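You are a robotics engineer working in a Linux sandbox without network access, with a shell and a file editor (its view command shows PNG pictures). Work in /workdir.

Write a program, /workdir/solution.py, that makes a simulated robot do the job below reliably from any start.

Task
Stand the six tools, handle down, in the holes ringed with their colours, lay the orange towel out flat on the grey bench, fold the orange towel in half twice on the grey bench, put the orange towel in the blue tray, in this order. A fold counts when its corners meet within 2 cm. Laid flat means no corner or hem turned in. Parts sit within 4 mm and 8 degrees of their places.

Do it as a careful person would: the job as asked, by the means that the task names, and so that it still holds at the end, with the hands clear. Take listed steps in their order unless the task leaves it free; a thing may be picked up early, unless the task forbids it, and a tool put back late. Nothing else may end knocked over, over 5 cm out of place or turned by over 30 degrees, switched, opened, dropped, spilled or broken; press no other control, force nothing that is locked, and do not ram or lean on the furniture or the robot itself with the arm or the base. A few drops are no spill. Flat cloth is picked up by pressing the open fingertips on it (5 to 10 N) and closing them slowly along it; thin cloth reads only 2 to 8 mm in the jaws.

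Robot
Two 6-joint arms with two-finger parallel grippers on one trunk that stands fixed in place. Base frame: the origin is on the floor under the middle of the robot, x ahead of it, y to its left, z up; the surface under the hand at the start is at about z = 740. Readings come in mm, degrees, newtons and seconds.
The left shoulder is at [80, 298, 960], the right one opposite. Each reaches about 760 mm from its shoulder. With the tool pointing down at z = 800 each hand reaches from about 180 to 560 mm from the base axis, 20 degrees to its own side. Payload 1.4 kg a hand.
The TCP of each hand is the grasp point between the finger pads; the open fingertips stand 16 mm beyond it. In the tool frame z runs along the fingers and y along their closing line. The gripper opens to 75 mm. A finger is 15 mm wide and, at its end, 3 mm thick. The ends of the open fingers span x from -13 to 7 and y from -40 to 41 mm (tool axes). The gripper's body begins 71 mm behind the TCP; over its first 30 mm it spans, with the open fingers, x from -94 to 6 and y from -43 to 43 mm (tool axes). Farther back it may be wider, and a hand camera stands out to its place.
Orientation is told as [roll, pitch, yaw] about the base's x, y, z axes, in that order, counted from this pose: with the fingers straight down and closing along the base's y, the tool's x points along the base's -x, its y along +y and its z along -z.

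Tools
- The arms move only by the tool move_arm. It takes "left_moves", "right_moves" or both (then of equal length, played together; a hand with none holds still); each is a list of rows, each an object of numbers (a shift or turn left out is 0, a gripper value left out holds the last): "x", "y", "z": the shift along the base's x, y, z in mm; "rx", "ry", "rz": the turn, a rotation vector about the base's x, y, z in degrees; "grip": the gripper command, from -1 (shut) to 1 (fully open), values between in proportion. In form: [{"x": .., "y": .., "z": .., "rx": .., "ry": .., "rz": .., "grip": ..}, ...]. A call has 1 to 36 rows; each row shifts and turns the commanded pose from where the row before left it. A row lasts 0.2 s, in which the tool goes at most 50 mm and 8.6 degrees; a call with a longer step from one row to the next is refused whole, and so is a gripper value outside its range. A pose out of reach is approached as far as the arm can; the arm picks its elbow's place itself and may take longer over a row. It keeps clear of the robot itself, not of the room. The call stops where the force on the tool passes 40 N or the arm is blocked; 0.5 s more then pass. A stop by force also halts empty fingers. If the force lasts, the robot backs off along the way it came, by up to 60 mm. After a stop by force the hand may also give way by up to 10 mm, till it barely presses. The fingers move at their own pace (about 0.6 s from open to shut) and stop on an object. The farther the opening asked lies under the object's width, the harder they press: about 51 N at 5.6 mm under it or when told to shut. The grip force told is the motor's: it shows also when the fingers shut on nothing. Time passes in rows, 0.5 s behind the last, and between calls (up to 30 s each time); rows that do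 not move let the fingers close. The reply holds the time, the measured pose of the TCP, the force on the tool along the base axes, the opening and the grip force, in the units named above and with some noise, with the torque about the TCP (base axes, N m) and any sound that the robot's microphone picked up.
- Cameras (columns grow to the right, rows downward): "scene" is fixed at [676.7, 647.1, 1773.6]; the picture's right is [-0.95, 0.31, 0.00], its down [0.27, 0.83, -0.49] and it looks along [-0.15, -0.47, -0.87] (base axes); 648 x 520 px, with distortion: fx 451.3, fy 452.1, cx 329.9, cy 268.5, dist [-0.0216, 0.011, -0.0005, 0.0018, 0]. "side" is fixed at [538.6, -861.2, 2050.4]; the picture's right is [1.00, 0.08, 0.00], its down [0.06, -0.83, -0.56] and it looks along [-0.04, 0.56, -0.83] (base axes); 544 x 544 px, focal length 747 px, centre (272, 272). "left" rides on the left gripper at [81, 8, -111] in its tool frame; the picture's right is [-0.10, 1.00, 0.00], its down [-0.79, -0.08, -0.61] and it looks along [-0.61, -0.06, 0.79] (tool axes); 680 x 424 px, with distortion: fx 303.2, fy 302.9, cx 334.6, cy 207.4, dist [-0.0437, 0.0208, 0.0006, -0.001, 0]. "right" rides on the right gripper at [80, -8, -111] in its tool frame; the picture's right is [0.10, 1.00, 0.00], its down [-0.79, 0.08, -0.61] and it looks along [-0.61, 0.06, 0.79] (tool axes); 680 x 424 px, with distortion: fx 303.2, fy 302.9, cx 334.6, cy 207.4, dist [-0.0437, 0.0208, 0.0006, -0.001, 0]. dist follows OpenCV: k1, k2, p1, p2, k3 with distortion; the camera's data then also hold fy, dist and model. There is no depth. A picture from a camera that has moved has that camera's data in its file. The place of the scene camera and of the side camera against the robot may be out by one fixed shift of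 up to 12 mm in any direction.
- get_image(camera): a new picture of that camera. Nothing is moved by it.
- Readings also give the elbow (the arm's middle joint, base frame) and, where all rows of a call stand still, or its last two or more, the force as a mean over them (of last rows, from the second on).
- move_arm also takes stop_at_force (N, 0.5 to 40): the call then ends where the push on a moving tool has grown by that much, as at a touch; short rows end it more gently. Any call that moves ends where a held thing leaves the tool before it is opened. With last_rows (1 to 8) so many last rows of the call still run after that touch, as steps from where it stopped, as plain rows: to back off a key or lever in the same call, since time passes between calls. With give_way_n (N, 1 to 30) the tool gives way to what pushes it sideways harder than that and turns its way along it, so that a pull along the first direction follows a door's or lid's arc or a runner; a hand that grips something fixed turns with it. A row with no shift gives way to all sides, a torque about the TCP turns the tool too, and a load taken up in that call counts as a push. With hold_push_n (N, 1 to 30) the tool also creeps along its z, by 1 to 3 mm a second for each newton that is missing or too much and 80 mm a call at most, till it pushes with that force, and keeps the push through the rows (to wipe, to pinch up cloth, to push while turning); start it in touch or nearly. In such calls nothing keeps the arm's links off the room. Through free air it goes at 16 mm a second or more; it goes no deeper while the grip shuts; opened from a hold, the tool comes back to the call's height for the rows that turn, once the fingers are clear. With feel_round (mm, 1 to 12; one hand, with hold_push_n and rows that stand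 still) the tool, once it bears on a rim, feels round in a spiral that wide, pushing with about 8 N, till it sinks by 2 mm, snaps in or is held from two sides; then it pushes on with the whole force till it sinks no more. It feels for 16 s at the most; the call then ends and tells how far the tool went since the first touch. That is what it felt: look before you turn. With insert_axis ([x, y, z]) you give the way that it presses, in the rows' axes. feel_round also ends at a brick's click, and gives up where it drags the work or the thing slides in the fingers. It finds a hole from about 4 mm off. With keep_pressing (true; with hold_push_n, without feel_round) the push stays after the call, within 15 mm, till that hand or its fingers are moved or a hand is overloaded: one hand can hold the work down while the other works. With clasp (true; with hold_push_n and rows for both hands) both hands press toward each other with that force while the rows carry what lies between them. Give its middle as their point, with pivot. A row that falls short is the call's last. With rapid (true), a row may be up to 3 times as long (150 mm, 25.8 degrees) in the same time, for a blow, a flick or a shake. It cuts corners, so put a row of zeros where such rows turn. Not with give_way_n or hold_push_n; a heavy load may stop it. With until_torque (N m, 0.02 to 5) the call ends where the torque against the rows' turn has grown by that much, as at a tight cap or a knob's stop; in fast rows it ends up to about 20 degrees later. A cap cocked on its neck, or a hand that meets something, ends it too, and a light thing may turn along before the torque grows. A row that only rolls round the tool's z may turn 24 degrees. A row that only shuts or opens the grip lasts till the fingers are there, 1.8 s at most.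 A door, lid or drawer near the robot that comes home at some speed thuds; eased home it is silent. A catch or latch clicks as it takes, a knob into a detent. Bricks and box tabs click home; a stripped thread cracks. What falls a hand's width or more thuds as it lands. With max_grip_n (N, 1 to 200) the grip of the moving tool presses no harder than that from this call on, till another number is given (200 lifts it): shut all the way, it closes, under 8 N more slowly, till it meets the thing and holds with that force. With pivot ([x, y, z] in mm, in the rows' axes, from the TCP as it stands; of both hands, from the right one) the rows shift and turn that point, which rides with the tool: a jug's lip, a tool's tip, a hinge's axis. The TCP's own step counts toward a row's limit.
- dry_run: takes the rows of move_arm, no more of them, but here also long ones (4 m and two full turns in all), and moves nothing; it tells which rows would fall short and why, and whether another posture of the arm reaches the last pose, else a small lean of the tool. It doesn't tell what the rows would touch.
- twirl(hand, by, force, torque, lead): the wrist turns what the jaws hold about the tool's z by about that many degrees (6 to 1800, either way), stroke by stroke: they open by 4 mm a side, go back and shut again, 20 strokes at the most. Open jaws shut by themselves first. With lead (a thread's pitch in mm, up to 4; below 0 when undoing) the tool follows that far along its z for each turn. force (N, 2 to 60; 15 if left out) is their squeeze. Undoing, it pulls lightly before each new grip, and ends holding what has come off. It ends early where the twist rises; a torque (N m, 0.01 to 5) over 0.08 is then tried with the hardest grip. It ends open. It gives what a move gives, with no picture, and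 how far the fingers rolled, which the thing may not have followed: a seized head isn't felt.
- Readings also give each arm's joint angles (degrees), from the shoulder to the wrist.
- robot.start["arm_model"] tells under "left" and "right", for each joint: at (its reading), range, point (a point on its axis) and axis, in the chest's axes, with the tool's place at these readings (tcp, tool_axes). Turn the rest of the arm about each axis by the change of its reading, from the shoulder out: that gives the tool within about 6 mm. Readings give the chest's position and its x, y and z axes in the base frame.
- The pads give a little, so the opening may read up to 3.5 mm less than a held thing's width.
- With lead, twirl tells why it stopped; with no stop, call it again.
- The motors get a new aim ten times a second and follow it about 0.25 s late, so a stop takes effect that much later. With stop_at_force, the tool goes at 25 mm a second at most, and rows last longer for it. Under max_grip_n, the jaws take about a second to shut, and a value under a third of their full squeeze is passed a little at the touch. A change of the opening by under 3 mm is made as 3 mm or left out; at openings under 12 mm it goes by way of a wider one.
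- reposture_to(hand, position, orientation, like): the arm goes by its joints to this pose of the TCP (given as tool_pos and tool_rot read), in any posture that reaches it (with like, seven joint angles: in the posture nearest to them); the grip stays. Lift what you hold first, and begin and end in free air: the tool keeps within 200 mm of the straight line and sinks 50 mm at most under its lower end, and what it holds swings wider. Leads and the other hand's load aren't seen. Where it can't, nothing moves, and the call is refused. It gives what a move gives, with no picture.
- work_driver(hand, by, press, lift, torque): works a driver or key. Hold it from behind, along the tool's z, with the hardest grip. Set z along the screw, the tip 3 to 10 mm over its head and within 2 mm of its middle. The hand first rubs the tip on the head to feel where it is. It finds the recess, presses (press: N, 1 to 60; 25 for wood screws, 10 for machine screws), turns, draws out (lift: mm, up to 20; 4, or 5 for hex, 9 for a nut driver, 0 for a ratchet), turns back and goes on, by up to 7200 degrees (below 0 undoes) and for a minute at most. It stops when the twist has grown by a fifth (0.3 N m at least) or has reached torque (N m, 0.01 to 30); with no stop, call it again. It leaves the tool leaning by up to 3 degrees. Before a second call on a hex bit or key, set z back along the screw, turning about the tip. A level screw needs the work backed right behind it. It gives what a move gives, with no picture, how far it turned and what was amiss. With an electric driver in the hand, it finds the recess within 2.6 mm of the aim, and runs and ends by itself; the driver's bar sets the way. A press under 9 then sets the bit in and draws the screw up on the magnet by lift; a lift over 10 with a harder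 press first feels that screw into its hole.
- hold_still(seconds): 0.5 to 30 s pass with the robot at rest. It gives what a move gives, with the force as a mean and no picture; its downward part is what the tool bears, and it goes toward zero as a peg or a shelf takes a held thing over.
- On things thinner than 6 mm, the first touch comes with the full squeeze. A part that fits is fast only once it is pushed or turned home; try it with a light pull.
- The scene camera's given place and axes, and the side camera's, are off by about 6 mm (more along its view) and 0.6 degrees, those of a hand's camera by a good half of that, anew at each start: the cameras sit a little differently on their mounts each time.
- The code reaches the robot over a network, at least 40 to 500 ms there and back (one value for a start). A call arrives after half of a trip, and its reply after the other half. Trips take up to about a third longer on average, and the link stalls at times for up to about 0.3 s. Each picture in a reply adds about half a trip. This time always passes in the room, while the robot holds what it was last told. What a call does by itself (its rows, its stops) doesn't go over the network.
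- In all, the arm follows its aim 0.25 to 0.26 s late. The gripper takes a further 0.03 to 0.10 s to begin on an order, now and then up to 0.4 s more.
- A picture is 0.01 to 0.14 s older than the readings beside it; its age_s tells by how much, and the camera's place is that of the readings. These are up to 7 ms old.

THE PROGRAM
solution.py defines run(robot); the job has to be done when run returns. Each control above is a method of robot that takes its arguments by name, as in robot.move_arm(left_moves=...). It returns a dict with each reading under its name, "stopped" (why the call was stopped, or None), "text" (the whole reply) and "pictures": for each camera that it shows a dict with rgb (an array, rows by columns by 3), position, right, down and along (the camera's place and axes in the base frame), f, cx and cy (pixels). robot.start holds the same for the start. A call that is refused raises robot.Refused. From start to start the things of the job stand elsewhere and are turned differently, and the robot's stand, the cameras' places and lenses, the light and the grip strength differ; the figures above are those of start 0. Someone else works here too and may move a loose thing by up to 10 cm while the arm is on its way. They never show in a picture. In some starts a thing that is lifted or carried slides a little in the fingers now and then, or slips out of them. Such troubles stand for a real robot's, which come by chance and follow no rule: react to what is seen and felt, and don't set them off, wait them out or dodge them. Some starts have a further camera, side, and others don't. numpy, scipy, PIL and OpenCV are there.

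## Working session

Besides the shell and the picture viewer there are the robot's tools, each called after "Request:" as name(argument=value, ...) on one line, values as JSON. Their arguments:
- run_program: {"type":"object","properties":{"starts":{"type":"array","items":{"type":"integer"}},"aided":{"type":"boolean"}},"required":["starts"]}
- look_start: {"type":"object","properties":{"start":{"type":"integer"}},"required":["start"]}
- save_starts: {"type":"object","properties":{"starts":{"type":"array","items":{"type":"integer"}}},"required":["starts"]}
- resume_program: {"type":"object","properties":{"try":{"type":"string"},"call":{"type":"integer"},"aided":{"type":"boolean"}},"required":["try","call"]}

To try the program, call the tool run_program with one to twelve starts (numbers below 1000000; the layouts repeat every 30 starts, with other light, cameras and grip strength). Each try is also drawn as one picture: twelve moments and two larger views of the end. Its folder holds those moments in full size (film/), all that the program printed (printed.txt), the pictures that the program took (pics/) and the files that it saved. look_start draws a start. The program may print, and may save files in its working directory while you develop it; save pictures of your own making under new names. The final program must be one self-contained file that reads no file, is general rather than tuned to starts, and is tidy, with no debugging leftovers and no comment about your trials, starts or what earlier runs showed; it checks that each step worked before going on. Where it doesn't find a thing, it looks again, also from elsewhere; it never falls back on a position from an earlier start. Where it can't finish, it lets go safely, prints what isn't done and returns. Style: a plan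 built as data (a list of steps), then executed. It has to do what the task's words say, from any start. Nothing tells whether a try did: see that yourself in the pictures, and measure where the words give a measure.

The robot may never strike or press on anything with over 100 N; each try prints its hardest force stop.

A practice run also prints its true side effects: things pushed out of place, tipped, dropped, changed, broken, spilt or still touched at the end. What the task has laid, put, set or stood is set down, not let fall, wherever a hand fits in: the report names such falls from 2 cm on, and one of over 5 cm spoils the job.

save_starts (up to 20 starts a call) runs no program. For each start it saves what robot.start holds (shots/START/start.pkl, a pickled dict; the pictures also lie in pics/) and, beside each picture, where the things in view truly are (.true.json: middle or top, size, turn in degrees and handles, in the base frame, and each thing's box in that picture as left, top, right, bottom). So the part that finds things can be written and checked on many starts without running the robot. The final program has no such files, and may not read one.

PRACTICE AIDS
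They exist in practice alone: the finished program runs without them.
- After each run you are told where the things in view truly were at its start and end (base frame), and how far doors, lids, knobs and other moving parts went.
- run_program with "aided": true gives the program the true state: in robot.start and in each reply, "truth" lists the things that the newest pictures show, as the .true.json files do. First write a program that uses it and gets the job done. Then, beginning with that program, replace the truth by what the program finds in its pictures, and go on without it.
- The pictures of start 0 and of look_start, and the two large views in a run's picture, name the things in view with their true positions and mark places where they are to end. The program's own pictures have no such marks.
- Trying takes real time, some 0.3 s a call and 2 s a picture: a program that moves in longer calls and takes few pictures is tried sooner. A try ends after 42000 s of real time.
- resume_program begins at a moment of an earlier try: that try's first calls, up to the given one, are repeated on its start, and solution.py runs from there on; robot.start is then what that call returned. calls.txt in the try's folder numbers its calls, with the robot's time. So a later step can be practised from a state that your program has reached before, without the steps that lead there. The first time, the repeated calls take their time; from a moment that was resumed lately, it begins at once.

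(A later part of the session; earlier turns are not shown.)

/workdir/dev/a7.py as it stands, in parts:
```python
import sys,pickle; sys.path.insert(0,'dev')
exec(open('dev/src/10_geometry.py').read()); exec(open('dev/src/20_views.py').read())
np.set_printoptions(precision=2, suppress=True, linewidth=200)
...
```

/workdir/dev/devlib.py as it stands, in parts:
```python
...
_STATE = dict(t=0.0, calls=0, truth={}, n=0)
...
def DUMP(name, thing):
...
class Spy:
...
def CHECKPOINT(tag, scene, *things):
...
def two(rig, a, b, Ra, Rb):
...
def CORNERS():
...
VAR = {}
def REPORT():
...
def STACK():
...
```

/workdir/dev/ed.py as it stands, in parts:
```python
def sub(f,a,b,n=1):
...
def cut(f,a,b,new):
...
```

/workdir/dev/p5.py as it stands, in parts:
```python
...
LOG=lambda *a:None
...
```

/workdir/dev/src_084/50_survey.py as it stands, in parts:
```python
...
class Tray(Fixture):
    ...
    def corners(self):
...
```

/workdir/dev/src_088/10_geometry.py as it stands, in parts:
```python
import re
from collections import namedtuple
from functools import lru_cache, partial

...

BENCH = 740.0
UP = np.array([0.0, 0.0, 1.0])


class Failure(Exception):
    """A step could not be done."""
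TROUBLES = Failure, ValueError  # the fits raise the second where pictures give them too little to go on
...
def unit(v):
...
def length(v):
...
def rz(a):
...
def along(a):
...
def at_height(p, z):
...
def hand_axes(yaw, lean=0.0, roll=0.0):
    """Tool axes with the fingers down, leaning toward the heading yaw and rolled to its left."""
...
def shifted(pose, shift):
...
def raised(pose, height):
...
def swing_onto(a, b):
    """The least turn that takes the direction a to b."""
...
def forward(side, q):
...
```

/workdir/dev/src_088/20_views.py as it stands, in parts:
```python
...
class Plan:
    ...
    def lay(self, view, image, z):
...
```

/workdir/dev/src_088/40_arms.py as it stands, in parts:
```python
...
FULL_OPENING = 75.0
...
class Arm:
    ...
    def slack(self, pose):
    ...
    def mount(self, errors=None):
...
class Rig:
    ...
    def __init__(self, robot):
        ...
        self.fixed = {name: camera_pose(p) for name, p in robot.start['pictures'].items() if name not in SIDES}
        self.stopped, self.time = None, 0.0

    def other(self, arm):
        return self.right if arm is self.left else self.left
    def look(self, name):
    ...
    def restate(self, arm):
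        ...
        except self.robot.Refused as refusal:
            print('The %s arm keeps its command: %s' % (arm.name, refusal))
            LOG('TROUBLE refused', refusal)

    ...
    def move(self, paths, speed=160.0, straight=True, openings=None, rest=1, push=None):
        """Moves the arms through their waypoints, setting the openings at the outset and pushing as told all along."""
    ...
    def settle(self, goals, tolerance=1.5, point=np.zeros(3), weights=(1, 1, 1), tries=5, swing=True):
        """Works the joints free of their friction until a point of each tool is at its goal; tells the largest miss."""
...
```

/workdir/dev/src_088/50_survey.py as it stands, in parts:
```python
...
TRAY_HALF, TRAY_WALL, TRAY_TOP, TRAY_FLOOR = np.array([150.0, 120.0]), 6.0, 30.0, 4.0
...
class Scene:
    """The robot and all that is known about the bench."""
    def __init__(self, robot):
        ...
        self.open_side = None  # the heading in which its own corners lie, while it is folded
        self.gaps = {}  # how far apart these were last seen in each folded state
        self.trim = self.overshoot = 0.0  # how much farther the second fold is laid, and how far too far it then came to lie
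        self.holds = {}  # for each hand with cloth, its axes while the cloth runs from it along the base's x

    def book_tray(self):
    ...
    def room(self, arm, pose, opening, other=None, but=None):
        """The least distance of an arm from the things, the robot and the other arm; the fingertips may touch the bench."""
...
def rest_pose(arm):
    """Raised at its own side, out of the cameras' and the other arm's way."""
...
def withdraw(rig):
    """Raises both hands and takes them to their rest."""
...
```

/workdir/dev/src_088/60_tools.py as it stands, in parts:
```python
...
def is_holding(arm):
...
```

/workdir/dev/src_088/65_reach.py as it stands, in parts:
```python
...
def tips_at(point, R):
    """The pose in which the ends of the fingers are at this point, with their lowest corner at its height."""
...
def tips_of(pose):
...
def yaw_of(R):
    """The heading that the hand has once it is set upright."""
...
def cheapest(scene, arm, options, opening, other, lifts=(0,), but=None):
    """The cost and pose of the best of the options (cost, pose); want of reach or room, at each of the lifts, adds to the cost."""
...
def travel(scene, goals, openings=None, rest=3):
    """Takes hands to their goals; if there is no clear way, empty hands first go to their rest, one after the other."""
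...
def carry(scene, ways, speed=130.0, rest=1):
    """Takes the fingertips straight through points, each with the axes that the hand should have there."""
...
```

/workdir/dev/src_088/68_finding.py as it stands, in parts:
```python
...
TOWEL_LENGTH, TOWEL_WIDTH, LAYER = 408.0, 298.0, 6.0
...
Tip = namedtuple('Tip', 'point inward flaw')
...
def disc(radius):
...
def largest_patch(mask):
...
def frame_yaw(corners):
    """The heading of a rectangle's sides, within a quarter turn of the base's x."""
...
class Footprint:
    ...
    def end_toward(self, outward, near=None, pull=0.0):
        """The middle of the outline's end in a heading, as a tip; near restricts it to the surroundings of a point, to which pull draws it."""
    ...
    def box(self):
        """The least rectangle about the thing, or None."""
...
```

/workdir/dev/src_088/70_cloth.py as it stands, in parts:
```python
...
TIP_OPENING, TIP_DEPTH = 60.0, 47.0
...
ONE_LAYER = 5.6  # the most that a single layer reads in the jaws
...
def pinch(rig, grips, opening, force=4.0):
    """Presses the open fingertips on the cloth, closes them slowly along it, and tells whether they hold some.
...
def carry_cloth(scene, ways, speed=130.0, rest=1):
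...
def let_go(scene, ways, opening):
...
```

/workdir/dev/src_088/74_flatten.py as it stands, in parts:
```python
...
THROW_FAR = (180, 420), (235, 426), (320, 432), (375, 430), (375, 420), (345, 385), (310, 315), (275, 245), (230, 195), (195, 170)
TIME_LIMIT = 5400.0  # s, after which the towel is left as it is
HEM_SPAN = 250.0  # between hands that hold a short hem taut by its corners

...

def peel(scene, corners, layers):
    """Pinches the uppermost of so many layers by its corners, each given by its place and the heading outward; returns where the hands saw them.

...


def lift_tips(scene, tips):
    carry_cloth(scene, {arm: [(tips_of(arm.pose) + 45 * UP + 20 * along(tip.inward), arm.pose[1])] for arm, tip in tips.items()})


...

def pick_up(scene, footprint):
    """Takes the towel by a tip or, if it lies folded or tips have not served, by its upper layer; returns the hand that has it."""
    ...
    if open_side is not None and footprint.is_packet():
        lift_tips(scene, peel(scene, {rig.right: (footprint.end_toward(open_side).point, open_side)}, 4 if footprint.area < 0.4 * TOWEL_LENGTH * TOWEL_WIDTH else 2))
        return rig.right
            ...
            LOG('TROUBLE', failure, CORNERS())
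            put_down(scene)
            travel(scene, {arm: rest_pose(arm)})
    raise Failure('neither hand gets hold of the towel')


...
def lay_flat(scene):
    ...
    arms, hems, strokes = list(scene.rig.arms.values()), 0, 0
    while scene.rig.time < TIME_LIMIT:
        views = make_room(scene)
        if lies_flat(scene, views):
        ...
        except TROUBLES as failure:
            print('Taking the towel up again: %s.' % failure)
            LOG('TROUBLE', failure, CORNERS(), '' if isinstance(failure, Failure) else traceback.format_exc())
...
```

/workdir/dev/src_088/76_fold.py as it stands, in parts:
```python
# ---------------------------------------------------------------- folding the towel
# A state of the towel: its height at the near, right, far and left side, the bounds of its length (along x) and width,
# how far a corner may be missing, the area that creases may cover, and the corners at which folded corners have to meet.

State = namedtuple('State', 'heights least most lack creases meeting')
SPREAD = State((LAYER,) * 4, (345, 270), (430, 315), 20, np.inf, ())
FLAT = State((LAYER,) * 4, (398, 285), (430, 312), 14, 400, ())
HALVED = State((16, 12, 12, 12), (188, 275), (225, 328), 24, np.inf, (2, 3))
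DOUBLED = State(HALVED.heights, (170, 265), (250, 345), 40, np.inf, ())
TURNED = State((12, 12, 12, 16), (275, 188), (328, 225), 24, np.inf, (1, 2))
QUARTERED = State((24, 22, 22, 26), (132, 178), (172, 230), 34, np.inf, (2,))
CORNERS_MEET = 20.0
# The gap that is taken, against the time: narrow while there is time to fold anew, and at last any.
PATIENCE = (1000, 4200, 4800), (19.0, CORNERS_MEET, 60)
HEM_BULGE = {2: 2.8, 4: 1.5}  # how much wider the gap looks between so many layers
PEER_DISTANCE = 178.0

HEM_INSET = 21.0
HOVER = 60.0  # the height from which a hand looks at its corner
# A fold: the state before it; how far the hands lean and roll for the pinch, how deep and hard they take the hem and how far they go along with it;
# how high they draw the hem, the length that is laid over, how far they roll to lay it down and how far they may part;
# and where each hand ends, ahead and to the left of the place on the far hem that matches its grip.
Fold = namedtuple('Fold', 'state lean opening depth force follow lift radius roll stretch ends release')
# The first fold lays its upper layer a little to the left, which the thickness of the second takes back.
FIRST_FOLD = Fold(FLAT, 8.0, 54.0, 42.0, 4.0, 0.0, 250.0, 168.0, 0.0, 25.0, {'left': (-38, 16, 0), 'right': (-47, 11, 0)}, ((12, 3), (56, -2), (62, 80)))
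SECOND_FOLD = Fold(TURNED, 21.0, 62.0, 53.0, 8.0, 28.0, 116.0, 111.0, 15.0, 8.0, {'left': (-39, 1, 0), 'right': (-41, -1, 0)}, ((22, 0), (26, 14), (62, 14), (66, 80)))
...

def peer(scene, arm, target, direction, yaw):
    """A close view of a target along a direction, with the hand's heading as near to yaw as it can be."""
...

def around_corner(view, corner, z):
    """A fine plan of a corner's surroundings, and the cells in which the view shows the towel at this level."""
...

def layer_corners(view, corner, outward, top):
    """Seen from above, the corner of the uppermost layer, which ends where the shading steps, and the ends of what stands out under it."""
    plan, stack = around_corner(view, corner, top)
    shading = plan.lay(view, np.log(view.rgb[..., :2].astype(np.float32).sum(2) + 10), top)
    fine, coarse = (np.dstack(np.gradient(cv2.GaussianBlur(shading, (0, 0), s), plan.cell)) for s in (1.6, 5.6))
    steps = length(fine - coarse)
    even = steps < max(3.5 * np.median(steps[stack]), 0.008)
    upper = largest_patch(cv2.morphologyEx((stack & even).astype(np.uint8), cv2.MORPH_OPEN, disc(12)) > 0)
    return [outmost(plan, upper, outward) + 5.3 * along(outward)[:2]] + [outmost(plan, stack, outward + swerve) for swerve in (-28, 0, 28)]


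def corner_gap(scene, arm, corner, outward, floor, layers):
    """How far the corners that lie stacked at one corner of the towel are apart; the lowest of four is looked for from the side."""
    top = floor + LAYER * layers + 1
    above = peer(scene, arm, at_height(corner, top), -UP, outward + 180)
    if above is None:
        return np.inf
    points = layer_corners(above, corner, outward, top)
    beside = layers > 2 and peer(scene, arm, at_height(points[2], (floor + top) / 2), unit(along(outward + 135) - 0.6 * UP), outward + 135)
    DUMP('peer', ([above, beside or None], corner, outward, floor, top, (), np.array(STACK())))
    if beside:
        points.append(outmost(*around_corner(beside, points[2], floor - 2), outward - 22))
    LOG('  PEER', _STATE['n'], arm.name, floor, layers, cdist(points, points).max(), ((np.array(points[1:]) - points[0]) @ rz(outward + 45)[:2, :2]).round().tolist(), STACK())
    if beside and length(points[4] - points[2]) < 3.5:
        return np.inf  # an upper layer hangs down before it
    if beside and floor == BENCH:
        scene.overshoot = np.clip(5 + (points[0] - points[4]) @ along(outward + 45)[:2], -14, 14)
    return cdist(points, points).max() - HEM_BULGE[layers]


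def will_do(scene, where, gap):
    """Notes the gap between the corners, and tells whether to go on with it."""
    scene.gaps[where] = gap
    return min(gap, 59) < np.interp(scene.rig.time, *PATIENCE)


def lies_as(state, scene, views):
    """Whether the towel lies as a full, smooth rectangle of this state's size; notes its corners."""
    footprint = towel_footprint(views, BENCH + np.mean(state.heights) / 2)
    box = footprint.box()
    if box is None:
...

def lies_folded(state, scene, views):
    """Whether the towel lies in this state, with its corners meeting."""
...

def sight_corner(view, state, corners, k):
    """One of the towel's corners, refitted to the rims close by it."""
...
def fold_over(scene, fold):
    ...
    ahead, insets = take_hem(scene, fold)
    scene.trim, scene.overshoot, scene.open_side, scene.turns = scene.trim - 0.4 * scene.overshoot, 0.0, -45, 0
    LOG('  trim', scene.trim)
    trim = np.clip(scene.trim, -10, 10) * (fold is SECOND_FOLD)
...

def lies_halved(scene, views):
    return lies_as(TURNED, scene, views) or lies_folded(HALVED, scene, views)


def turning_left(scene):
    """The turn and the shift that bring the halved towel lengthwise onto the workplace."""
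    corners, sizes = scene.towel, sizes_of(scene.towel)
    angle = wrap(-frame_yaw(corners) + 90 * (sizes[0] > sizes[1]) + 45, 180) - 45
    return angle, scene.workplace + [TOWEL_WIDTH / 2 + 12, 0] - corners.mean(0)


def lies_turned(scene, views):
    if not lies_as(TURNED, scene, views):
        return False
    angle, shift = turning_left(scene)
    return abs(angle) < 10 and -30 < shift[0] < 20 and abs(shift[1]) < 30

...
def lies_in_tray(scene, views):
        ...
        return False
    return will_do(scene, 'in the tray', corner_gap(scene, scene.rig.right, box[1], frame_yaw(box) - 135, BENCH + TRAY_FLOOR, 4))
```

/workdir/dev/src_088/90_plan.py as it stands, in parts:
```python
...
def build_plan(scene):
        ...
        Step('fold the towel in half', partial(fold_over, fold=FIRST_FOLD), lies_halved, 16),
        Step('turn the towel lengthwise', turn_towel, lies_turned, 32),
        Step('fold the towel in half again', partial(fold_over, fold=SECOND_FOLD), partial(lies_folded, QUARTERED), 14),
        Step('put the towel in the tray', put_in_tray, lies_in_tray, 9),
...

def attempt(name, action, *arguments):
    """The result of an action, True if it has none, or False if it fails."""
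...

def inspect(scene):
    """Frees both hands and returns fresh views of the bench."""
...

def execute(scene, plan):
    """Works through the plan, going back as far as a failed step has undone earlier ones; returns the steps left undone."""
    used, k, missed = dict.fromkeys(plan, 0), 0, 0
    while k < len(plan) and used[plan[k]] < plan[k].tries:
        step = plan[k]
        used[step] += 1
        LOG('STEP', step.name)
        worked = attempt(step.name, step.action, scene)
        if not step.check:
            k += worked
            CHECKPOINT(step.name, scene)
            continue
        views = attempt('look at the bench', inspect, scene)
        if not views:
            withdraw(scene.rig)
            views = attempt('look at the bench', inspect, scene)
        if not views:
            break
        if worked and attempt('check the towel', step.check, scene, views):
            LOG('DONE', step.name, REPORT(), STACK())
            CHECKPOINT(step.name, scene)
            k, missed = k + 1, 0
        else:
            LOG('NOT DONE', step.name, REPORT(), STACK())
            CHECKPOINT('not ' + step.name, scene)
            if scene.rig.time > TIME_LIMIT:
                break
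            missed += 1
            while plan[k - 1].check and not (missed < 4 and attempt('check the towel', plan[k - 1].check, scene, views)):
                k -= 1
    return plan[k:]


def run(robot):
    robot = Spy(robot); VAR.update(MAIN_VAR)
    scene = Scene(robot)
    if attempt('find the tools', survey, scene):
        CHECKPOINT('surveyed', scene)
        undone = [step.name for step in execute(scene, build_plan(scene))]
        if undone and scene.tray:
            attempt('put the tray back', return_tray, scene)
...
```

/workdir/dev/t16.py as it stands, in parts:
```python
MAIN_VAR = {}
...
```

```bash
cd /workdir/dev; cat > /tmp/e.py <<'E'
from ed import *
sub('10_geometry.py','import re\n','import re\nimport time\n')
sub('10_geometry.py','''BENCH = 740.0
''','''BENCH = 740.0
TIME_LIMIT, WALL_TIME_LIMIT = 5400.0, 18000.0  # s on the robot's clock and on the computer's, after which the towel is left as it is
''')
sub('74_flatten.py',"TIME_LIMIT = 5400.0  # s, after which the towel is left as it is\n",'')
sub('40_arms.py','''        self.stopped, self.time = None, 0.0

''','''        self.stopped, self.time, self.began = None, 0.0, time.monotonic()

    @property
    def spent(self):
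        """The share of the time allowed that has passed."""
        return max(self.time / TIME_LIMIT, (time.monotonic() - self.began) / WALL_TIME_LIMIT)

    def say(self, text):
        print('%5.0f s  %s.' % (self.time, text))

''')
sub('40_arms.py',"print('The %s arm keeps its command: %s' % (arm.name, refusal))","self.say('The %s arm keeps its command: %s' % (arm.name, refusal))")
sub('50_survey.py','''        self.gaps = {}  # how far apart these were last seen in each folded state
        self.trim = self.overshoot = 0.0  # how much farther the second fold is laid, and how far too far it then came to lie
''','''        self.gaps = {}  # how far apart these were last seen in each folded state
        self.trim = 0.0  # how much farther the second fold is laid, by what the earlier ones have shown
        self.just_folded = False  # whether the last fold is still as it was laid
''')

# peel takes tips
cut('74_flatten.py','def peel(','def lift_tips','''def upper_tip(scene, arm, corner, outward, layers):
    """The corner of the uppermost of so many layers, as the hand sees it from above."""
    top = BENCH + floor_under(scene, at_height(corner, BENCH)) + LAYER * layers + 1
    view = peer(scene, arm, at_height(corner, top), [-UP], outward + 180)
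    return Tip(at_height(layer_corners(view, corner, outward, top)[0][0] if view else corner, BENCH), outward + 180, 0)


def peel(scene, tips, layers):
    """Pinches the uppermost of so many layers by its tips.

    The fingers pass over the layers under it; they are set lower if they catch nothing, and higher if they catch two."""
    rig = scene.rig
    poses = {arm: raised(reach_tip(scene, arm, tip), LAYER * layers - 3.5) for arm, tip in tips.items()}
    for arm, pose in poses.items():
        note_hold(scene, arm, pose, tips[arm].inward)
        LOG('  PEEL', layers, arm.name, tips[arm].point, tips[arm].inward, yaw_of(pose[1]), CORNERS())
    travel(scene, {arm: raised(pose, 45) for arm, pose in poses.items()}, dict.fromkeys(poses, TIP_OPENING), rest=0)
    for n in range(3):
        if n:
            rig.move({arm: [raised(pose, 4)] for arm, pose in poses.items()}, speed=50, openings=dict.fromkeys(poses, TIP_OPENING), rest=2)
        pinch(rig, {arm: (pose, shifted(pose, 8 * along(tips[arm].inward))) for arm, pose in poses.items()}, TIP_OPENING, 0.3)
        LOG('  PEELED', n, *[x for arm, pose in poses.items() for x in (arm.name, tips_of(pose)[2] - BENCH, tips_of(arm.pose)[2] - BENCH, arm.width)], CORNERS())
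        poses = {arm: raised(pose, 3 if is_holding(arm) else -3) for arm, pose in poses.items() if not 1 < arm.width < ONE_LAYER}
        if not poses:
            break


''')
cut('74_flatten.py','def lift_tips','def pick_up','''def lift_layer(scene, corners, layers):
    """Lifts the uppermost of so many layers by its corners, each given by its place and the heading outward."""
    tips = {arm: upper_tip(scene, arm, *corner, layers) for arm, corner in corners.items()}
    peel(scene, tips, layers)
    carry_cloth(scene, {arm: [(tips_of(arm.pose) + 45 * UP + 20 * along(tip.inward), arm.pose[1])] for arm, tip in tips.items()})


def unfold(scene):
    """Takes the halved towel by the corners of its upper layer, and throws it open."""
    yaw, scene.open_side = frame_yaw(scene.towel), None
    lift_layer(scene, {arm: (scene.towel[OWN_CORNERS[arm.name][1]], yaw + 45 * arm.side) for arm in scene.rig.arms.values()}, 2)
    lay_near(scene, 160)


''')
sub('74_flatten.py',"lift_tips(scene, peel(scene, {rig.right: (footprint.end_toward(open_side).point, open_side)}, 4 if footprint.area < 0.4 * TOWEL_LENGTH * TOWEL_WIDTH else 2))",
 "lift_layer(scene, {rig.right: (footprint.end_toward(open_side).point, open_side)}, 4 if footprint.area < 0.4 * TOWEL_LENGTH * TOWEL_WIDTH else 2)")
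sub('74_flatten.py','''    while scene.rig.time < TIME_LIMIT:
        views = make_room(scene)''','''    put_down(scene)
    while scene.rig.spent < 1:
        views = make_room(scene)''')
sub('74_flatten.py',"print('Taking the towel up again: %s.' % failure)","scene.rig.say('Taking the towel up again: %s' % failure)")

f='76_fold.py'
cut(f,'# A state of the towel','HEM_INSET','''# A state of the towel: its height at the near, right, far and left side, the bounds of its length (along x) and width,
# how far a corner may be missing, and the area that creases may cover.

State = namedtuple('State', 'heights least most lack creases')
SPREAD = State((LAYER,) * 4, (345, 270), (430, 315), 20, np.inf)
FLAT = State((LAYER,) * 4, (398, 285), (430, 312), 14, 400)
HALVED = State((16, 12, 12, 12), (188, 275), (225, 328), 24, np.inf)
DOUBLED = State(HALVED.heights, (170, 265), (250, 345), 40, np.inf)
TURNED = State((12, 12, 12, 16), (275, 188), (328, 225), 24, np.inf)
QUARTERED = State((24, 22, 22, 26), (132, 178), (172, 230), 34, np.inf)
CORNERS_MEET = 20.0
# The gap that is taken, against the share of the time spent: narrow while there is time to fold anew, and at last any.
PATIENCE = (0.35, 0.72, 0.86), (16.5, CORNERS_MEET, 60)
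HEM_BULGE = {2: 2.8, 4: 1.5}  # how much wider the gap looks between so many layers
PEER_DISTANCE = 178.0
# The second fold's thickness brings its inner layer forward. So the first fold's upper right corner
# is laid a little to the left, and is set back farther once that fold holds.
FIRST_OFFSET, ALLOWANCE = 13.0, 23.0
NUDGES = 3

''')
sub(f,'''# The first fold lays its upper layer a little to the left, which the thickness of the second takes back.
''','')
sub(f,"{'left': (-38, 16, 0), 'right': (-47, 11, 0)}","{'left': (-41, 16, 0), 'right': (-50, 8, 0)}")
cut(f,'def peer(','def around_corner','''def peer(scene, arm, target, directions, yaw):
    """A close view of a target along the first direction that has room, with the hand's heading as near to yaw as it can be; or None."""
    other = scene.rig.other(arm)
    for direction in directions:
        axes = {swerve: swing_onto(-UP, direction) @ hand_axes(yaw + swerve, -17) for swerve in range(-180, 180, 15)}
        options = [(0.5 * abs(swerve), (target - PEER_DISTANCE * direction - R @ arm.mount()[0], R)) for swerve, R in axes.items()]
        cost, pose = cheapest(scene, arm, options, FULL_OPENING, rest_pose(other))
        LOG('   peer', arm.name, target, direction, yaw, cost, yaw_of(pose[1]), arm.slack(pose), scene.room(arm, pose, FULL_OPENING))
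        if cost < 150:
            travel(scene, {arm: pose, other: rest_pose(other)}, {arm: FULL_OPENING}, rest=4)
            return look(scene, arm.name, (target[:2] - 90, target[:2] + 90))
    return None


''')
cut(f,'def layer_corners(','def lies_as','''def layer_corners(view, corner, outward, top):
    """Seen from above, the corner of the uppermost layer, which ends where the shading steps, and the ends of what stands out under it.

    Also tells whether that layer lies smooth behind its corner."""
    plan, stack = around_corner(view, corner, top)
    shading = plan.lay(view, np.log(view.rgb[..., :2].astype(np.float32).sum(2) + 10), top)
    fine, coarse = (np.dstack(np.gradient(cv2.GaussianBlur(shading, (0, 0), s), plan.cell)) for s in (1.6, 5.6))
    steps = length(fine - coarse)
    even = steps < max(3.5 * np.median(steps[stack]), 0.008)
    upper = largest_patch(cv2.morphologyEx((stack & even).astype(np.uint8), cv2.MORPH_OPEN, disc(12)) > 0)
    points = [outmost(plan, upper, outward) + 5.3 * along(outward)[:2]] + [outmost(plan, stack, outward + swerve) for swerve in (-28, 0, 28)]
    behind = stack & ((plan.xy - points[0]) @ rz(outward + 135)[:2, :2] > 8).all(-1)
    return points, upper[behind].sum() > 0.9 * behind.sum()


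def stacked_corners(scene, arm, corner, outward, layers):
    """The corners that lie stacked at one corner of the towel, the uppermost first, or None; the lowest of four is looked for from the side."""
    floor = BENCH + floor_under(scene, at_height(corner, BENCH))
    top = floor + LAYER * layers + 1
    above = peer(scene, arm, at_height(corner, top), [-UP], outward + 180)
    if above is None:
        return None
    points, smooth = layer_corners(above, corner, outward, top)
    directions = [unit(along(outward + 135) - dip * UP) for dip in (0.6, 0.9, 1.3)]
    beside = layers > 2 and peer(scene, arm, at_height(points[2], (floor + top) / 2), directions, outward + 135)
    DUMP('peer', ([above, beside or None], corner, outward, floor, top, (), np.array(STACK())))
    if beside:
        points.append(outmost(*around_corner(beside, points[2], floor - 2), outward - 22))
    LOG('  PEER', _STATE['n'], arm.name, floor, layers, smooth, cdist(points, points).max(), ((np.array(points[1:]) - points[0]) @ rz(outward + 45)[:2, :2]).round().tolist(), STACK())
    return np.array(points) if smooth else None


def gap_between(points, layers):
    return np.inf if points is None else cdist(points, points).max() - HEM_BULGE[layers]


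def will_do(scene, where, gap, margin=0.0):
    """Notes the gap between the corners, and tells whether to go on with it."""
    scene.gaps[where] = gap - margin
    scene.rig.say('The corners %s %s' % (where, 'are %.0f mm apart' % gap if gap < np.inf else 'cannot be made out'))
    return min(gap - margin, 59) < np.interp(scene.rig.spent, *PATIENCE)


def nudge(scene, corner, place, outward, layers, hop):
    """Pinches the uppermost layer's corner with the right hand, lifts it by hop, and lays it down at the place; it springs back a little."""
    arm, tip = scene.rig.right, Tip(at_height(corner, BENCH), outward + 180, 0)
    LOG('NUDGE', layers, hop, (place - corner) @ rz(outward + 45)[:2, :2], STACK())
    peel(scene, {arm: tip}, layers)
    if is_holding(arm):
        R, height = arm.pose[1], BENCH + floor_under(scene, tip.point) + LAYER * layers + 10
        end = at_height(corner + 1.3 * (place - corner), height) + 25 * along(tip.inward)
        carry(scene, {arm: [(at_height(tips_of(arm.pose), height), R)] + [(end + hop * UP, R)] * bool(hop) + [(end, R)]}, speed=60, rest=3)
        scene.rig.settle({arm: tips_at(end, arm.pose[1])}, 2.0, 16 * UP, (1, 1, 0.3), tries=3)
    let_go(scene, {arm: [3 * along(outward) + 6 * UP, 10 * along(outward) + 60 * UP]}, 50)


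def match_corners(scene, where, corner, outward, layers):
    """Whether the corners that lie stacked on the right meet; as long as it is the uppermost that lies astray, it is laid anew."""
    for left in range(NUDGES, -1, -1):
        points = stacked_corners(scene, scene.rig.right, corner, outward, layers)
        gap = gap_between(points, layers)
        if scene.just_folded and gap < np.inf and len(points) > 4:
            scene.trim -= 0.4 * np.clip(1 + (points[0] - points[4]) @ along(outward + 45)[:2], -14, 14)
        scene.just_folded = False
        if will_do(scene, where, gap):
            return True
        if not left or gap > 36 or length(points - points[0]).max() < gap:
            return False
        place = (points[2] + points[-1]) / 2 if layers > 2 else points[1] + FIRST_OFFSET * along(outward + 135)[:2]
        nudge(scene, points[0], place, outward, layers, 22)
        corner = points[2]


''')
cut(f,'def lies_folded(','def sight_corner','''def lies_halved(scene, views):
    """Whether the towel lies folded in half, with its corners meeting; on the left the gap looks wider than it is."""
    if not lies_as(HALVED, scene, views):
        return False
    yaw = frame_yaw(scene.towel)
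    left = gap_between(stacked_corners(scene, scene.rig.left, scene.towel[3], yaw + 45, 2), 2)
    return will_do(scene, 'on the left of the first fold', left, 4.0) and match_corners(scene, 'on the right of the first fold', scene.towel[2], yaw - 45, 2)


def lies_quartered(scene, views):
    """Whether the towel lies on the bench folded twice, with its corners meeting."""
    return (lies_as(QUARTERED, scene, views) and not floor_under(scene, at_height(scene.towel.mean(0), BENCH))
            and match_corners(scene, 'of the second fold', scene.towel[2], frame_yaw(scene.towel) - 45, 4))


''')
sub(f,"    scene.trim, scene.overshoot, scene.open_side, scene.turns = scene.trim - 0.4 * scene.overshoot, 0.0, -45, 0\n","    scene.just_folded, scene.open_side, scene.turns = True, -45, 0\n")
cut(f,'''def lies_halved(scene, views):
    return lies_as(TURNED''','def turning_left','''def set_back(scene):
    """Sets the halved towel's upper right corner back by the allowance for the second fold."""
    corner, outward = scene.towel[2], frame_yaw(scene.towel) - 45
    axes = rz(outward + 45)[:2, :2]
    for left in range(NUDGES + 1, -1, -1):
        points = stacked_corners(scene, scene.rig.right, corner, outward, 2)
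        if points is None:
            break
        ahead, back = (points[0] - points[1]) @ axes
        scene.rig.say('The upper corner lies %.0f mm back and %.0f mm ahead' % (back, ahead))
        if not left or abs(ahead) < 10 - left and abs(back - ALLOWANCE - 1) < 7.5 - 0.75 * left:
            return
        nudge(scene, points[0], points[1] + axes @ [-2, ALLOWANCE], outward, 2, 0)
        corner = points[2]
    if not will_do(scene, 'on the right of the first fold', np.inf):
        raise Failure('its corner does not lie smooth')


def lies_in_two(scene, views):
    return lies_as(TURNED, scene, views) or lies_as(HALVED, scene, views)


''')
sub(f,"return will_do(scene, 'in the tray', corner_gap(scene, scene.rig.right, box[1], frame_yaw(box) - 135, BENCH + TRAY_FLOOR, 4))",
      "return match_corners(scene, 'in the tray', box[1], frame_yaw(box) - 135, 4)")

f='90_plan.py'
sub(f,'''        Step('turn the towel lengthwise', turn_towel, lies_turned, 32),''','''        Step('allow for the thickness of the second fold', set_back, lies_in_two, 20),
        Step('turn the towel lengthwise', turn_towel, lies_turned, 32),''')
sub(f,"partial(lies_folded, QUARTERED)","lies_quartered")
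cut(f,'def attempt(','def inspect','''def attempt(scene, name, action, *arguments):
    """The result of an action, True if it has none, or False if it fails."""
    try:
        result = action(scene, *arguments)
    except TROUBLES as trouble:
        scene.rig.say('Could not %s: %s' % (name, trouble))
        LOG('TROUBLE', trouble, CORNERS(), '' if isinstance(trouble, Failure) else traceback.format_exc())
        return False
    return True if result is None else result


def clear_hands(scene):
    put_down(scene)
    withdraw(scene.rig)


''')
cut(f,'def execute(',None,'''def execute(scene, plan):
    """Works through the plan, going back as far as a failed step has undone earlier ones; returns the steps left undone."""
    used, k, missed = dict.fromkeys(plan, 0), 0, 0
    while k < len(plan) and used[plan[k]] < plan[k].tries:
        step = plan[k]
        used[step] += 1
        LOG('STEP', step.name)
        worked, views = attempt(scene, step.name, step.action), None
        if step.check:
            views = attempt(scene, 'look at the bench', inspect) or attempt(scene, 'take the hands clear', clear_hands) and attempt(scene, 'look at the bench', inspect)
            if not views:
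                break
            worked = worked and attempt(scene, 'check the towel', step.check, views)
        scene.rig.say('%s: %s' % ('Done' if worked else 'Not yet done', step.name))
        LOG('DONE' if worked else 'NOT DONE', step.name, REPORT(), STACK())
        CHECKPOINT(step.name, scene)
        if worked:
            k, missed = k + 1, 0
        elif views:
            if scene.rig.spent > 1:
                break
            missed += 1
            while plan[k - 1].check and not (missed < 4 and attempt(scene, 'check the towel', plan[k - 1].check, views)):
                k -= 1
    return plan[k:]


def run(robot):
    robot = Spy(robot); VAR.update(MAIN_VAR)
    scene = Scene(robot)
    if attempt(scene, 'find the tools', survey):
        CHECKPOINT('surveyed', scene)
        undone = [step.name for step in execute(scene, build_plan(scene))]
        if undone and scene.tray:
            attempt(scene, 'put the tray back', return_tray)
        undone = undone or ['make the corners %s meet' % where for where, gap in scene.gaps.items() if gap > CORNERS_MEET]
    else:
        undone = ['the whole job']
    attempt(scene, 'take the hands clear', clear_hands)
    LOG('LEFT', undone, REPORT())
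    print('Not done: %s.' % '; '.join(undone) if undone else 'All done.')
''')
E
PYTHONPATH=. python3 /tmp/e.py; grep -n "overshoot\|lies_folded\|corner_gap\|meeting)\|\.meeting\|lift_tips\|TIME_LIMIT" src/*.py; grep -n "attempt" src/*.py | head -40
```

```text
src/10_geometry.py:16:TIME_LIMIT, WALL_TIME_LIMIT = 5400.0, 18000.0  # s on the robot's clock and on the computer's, after which the towel is left as it is
src/40_arms.py:156:        return max(self.time / TIME_LIMIT, (time.monotonic() - self.began) / WALL_TIME_LIMIT)
src/40_arms.py:255:        for attempt in range(tries + 1):
src/40_arms.py:274:            if not aims or attempt == tries:
src/50_survey.py:269:    for attempt in range(3):
src/50_survey.py:273:                pose = viewing_pose(arm, frame[0] + frame[1] @ [x, 0, NOTCH_Z], distance - 25 * attempt, yaw + 7 * attempt, roll)
src/50_survey.py:279:        if learn_from(scene, views) or attempt == 2 and scene.board:
src/60_tools.py:276:    for attempt in range(7):
src/60_tools.py:282:        if seen and near and abs(miss[0]) < 1.8 + 0.1 * attempt and abs(miss[1]) < 1.0 + 0.1 * attempt:
src/60_tools.py:352:    for attempt in range(6):
src/60_tools.py:358:                if held and (attempt >= 3 or not holds_tool(arm)):
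src/90_plan.py:23:def attempt(scene, name, action, *arguments):
src/90_plan.py:56:        worked, views = attempt(scene, step.name, step.action), None
src/90_plan.py:58:            views = attempt(scene, 'look at the bench', inspect) or attempt(scene, 'take the hands clear', clear_hands) and attempt(scene, 'look at the bench', inspect)
src/90_plan.py:61:            worked = worked and attempt(scene, 'check the towel', step.check, views)
src/90_plan.py:71:            while plan[k - 1].check and not (missed < 4 and attempt(scene, 'check the towel', plan[k - 1].check, views)):
src/90_plan.py:79:    if attempt(scene, 'find the tools', survey):
src/90_plan.py:83:            attempt(scene, 'put the tray back', return_tray)
src/90_plan.py:87:    attempt(scene, 'take the hands clear', clear_hands)
```

```bash
cd /workdir/dev; ls; wc -l src/*.py; cat build.sh; cat full.py; cat t16.py; uptime
```

```text
G.pkl
a1.py
a2.py
a3.py
a4.py
a5.py
a6.py
a7.py
a8.py
a9.py
b1.py
b2.py
b3.py
b4.py
b5.py
b6.py
b7.py
b8.py
build.sh
c1.py
c2.py
c3.py
c4.py
c5.py
chain.py
chain2.py
chain3.py
chain4.py
chain5.py
chain6.py
chain7.py
crop.py
d1.py
d2.py
devlib.py
e1.py
ed.py
env.py
f1.py
f2.py
fits.pkl
fp.py
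full.py
g1.py
g2.py
g3.py
h.py
h1.py
h2.py
k1.py
k2.py
kin0.py
last.sh
lay.py
layouts.py
m.png
m1.png
m2.png
mont.py
p1.py
p10.py
p2.py
p3.py
p4.py
p5.py
p6.py
p7.py
p8.py
p9.py
pick.py
q.py
q1.py
q2.py
q3.py
q4.py
q5.py
r1.py
r2.py
s.py
s2.py
s3.py
s4.py
s5.py
show.py
src
src_048
src_049
src_050
src_051
src_052
src_056
src_056pre
src_057
src_068
src_083
src_084
src_085
src_086
src_087
src_088
t1.py
t10.py
t11.py
t12.py
t13.py
t14.py
t15.py
t16.py
t2.py
t3.py
t4.py
t5.py
t6.py
t7.py
t8.py
t9.py
top.py
u1.py
u2.py
u3.py
u4.py
u5.py
v.py
vis0.py
w1.py
w2.py
w3.py
w4.py
x1.py
x2.py
x3.py
x4.py
x5.py
y1.py
y2.py
y3.py
y4.py
y5.py
y6.py
y7.py
y8.py
z.py
z2.py
z3.py
   159 src/10_geometry.py
   120 src/20_views.py
   206 src/30_board.py
   278 src/40_arms.py
   310 src/50_survey.py
   393 src/60_tools.py
   121 src/65_reach.py
   261 src/68_finding.py
   171 src/70_cloth.py
   103 src/72_tray.py
   272 src/74_flatten.py
   392 src/76_fold.py
    89 src/90_plan.py
  2875 total
#!/bin/bash
# usage: build.sh main.py
cd /workdir; cat dev/src/[0-9]*.py dev/devlib.py "$1" > solution.py && python3 -c "
import ast;ast.parse(open('/workdir/solution.py').read())" && date
MAIN_VAR = dict()
TIME_LIMIT = 2700.0
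PATIENCE = (1000, 2200, 2700), (19.0, CORNERS_MEET, 60)
MAIN_VAR = {}
TIME_LIMIT = 1300.0
PATIENCE = (0, 1), (70, 70)
WAYS = {'skim': [(0, 0)], 'low': [(-3, 22), (0, 0)], 'mid': [(-10, 25), (-45, 45), (0, 0)]}
RELS = {'iron': ((12, 2), (45, -3), (50, 60)), 'up': ((3, 6), (10, 60))}
def relay(scene, corners, layers, shifts, kind, rel, ahead):
    rig = scene.rig
    LOG('RELAY', layers, len(corners), kind, rel, ahead, *[s[:2] for s in shifts.values()], STACK())
    tips = peel(scene, corners, layers)
    LOG('RPINCH', *[x for arm, t in tips.items() for x in (t.point[:2], tips_of(arm.pose), arm.width)], STACK())
    check_holding(tips)
    height = LAYER * layers + 10
    ends = {arm: tip.point + 25 * along(tip.inward) + shifts[arm] + height * UP for arm, tip in tips.items()}
    carry_cloth(scene, {arm: [(at_height(tips_of(arm.pose), end[2]), arm.pose[1])] + [(end + s * along(ahead) + z * UP, arm.pose[1]) for s, z in WAYS[kind]] for arm, end in ends.items()}, 60, rest=3)
    rig.settle({arm: tips_at(end, arm.pose[1]) for arm, end in ends.items()}, 2.0, 16 * UP, (1, 1, 0.3), tries=3)
    LOG('RDOWN', *[x for arm in ends for x in (tips_of(arm.pose) - ends[arm], arm.width, arm.force)], STACK())
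    let_go(scene, {arm: [-s * along(tip.inward) + z * UP for s, z in RELS[rel]] for arm, tip in tips.items()}, 50)
    rig.look('right')
    LOG('RDONE', STACK())
def run(robot):
    robot = Spy(robot)
    scene = Scene(robot); rig = scene.rig
    survey(scene)
    r = np.random.default_rng(int(abs(robot.start['left_tool_pos'][0] * 10 + robot.start['right_tool_pos'][1] * 1000)))
    plan = [s._replace(tries=3) for s in build_plan(scene)[6:11]]
    def do(steps):
        left = execute(scene, [Step('', lambda s: None, None, 1)] + steps)
        LOG('LEFT', [s.name for s in left])
        return not left
    while _STATE['t'] < 800:
        if not do(plan[:2]): continue
        for n in range(4 if _STATE['t'] < 750 else 1):
            ahead = frame_yaw(scene.towel); S = np.array(STACK()); R = rz(ahead)
            hands, kind = [(2, 'low'), (2, 'mid'), (1, 'low'), (1, 'skim')][int(r.integers(4))]
            b = [10, 19, 8, 14][n]
            targets = {rig.left: at_height(S[0] + R @ [0, b - 5, 0] - S[1], 0), rig.right: at_height(S[2] + R @ [0, b, 0] - S[3], 0)}
            arms = [rig.right] if hands == 1 else [rig.left, rig.right]
            if not attempt('relay', relay, scene, {a: (S[1 if a is rig.left else 3][:2], ahead + 45 * a.side) for a in arms}, 2, {a: targets[a] for a in arms}, kind, str(r.choice(list(RELS))), ahead):
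                put_down(scene)
        views = attempt('look', inspect, scene)
        if not views or not attempt('check', lies_halved, scene, views): continue
        if not do(plan[2:4]): continue
        for n in range(4):
            ahead = frame_yaw(scene.towel); S = np.array(STACK())
            shift = float(r.choice([6, 16, 28])) * along(ahead)
            if not attempt('relay', relay, scene, {rig.right: (S[2][:2], ahead - 45)}, 4, {rig.right: shift}, str(r.choice(['skim', 'low', 'mid'])), str(r.choice(list(RELS))), ahead):
                put_down(scene)
            S = np.array(STACK())
            attempt('gap', corner_gap, scene, rig.right, S[:, :2].mean(0), ahead - 45, BENCH, 4)
        views = attempt('look', inspect, scene)
        if views and attempt('check', lies_as, QUARTERED, scene, views) and _STATE['t'] < 1200:
            do([plan[4]._replace(tries=1)])
        break
    withdraw(rig)
 11:22:58 up 1 day, 11:59,  0 users,  load average: 0.07, 0.11, 0.14
```

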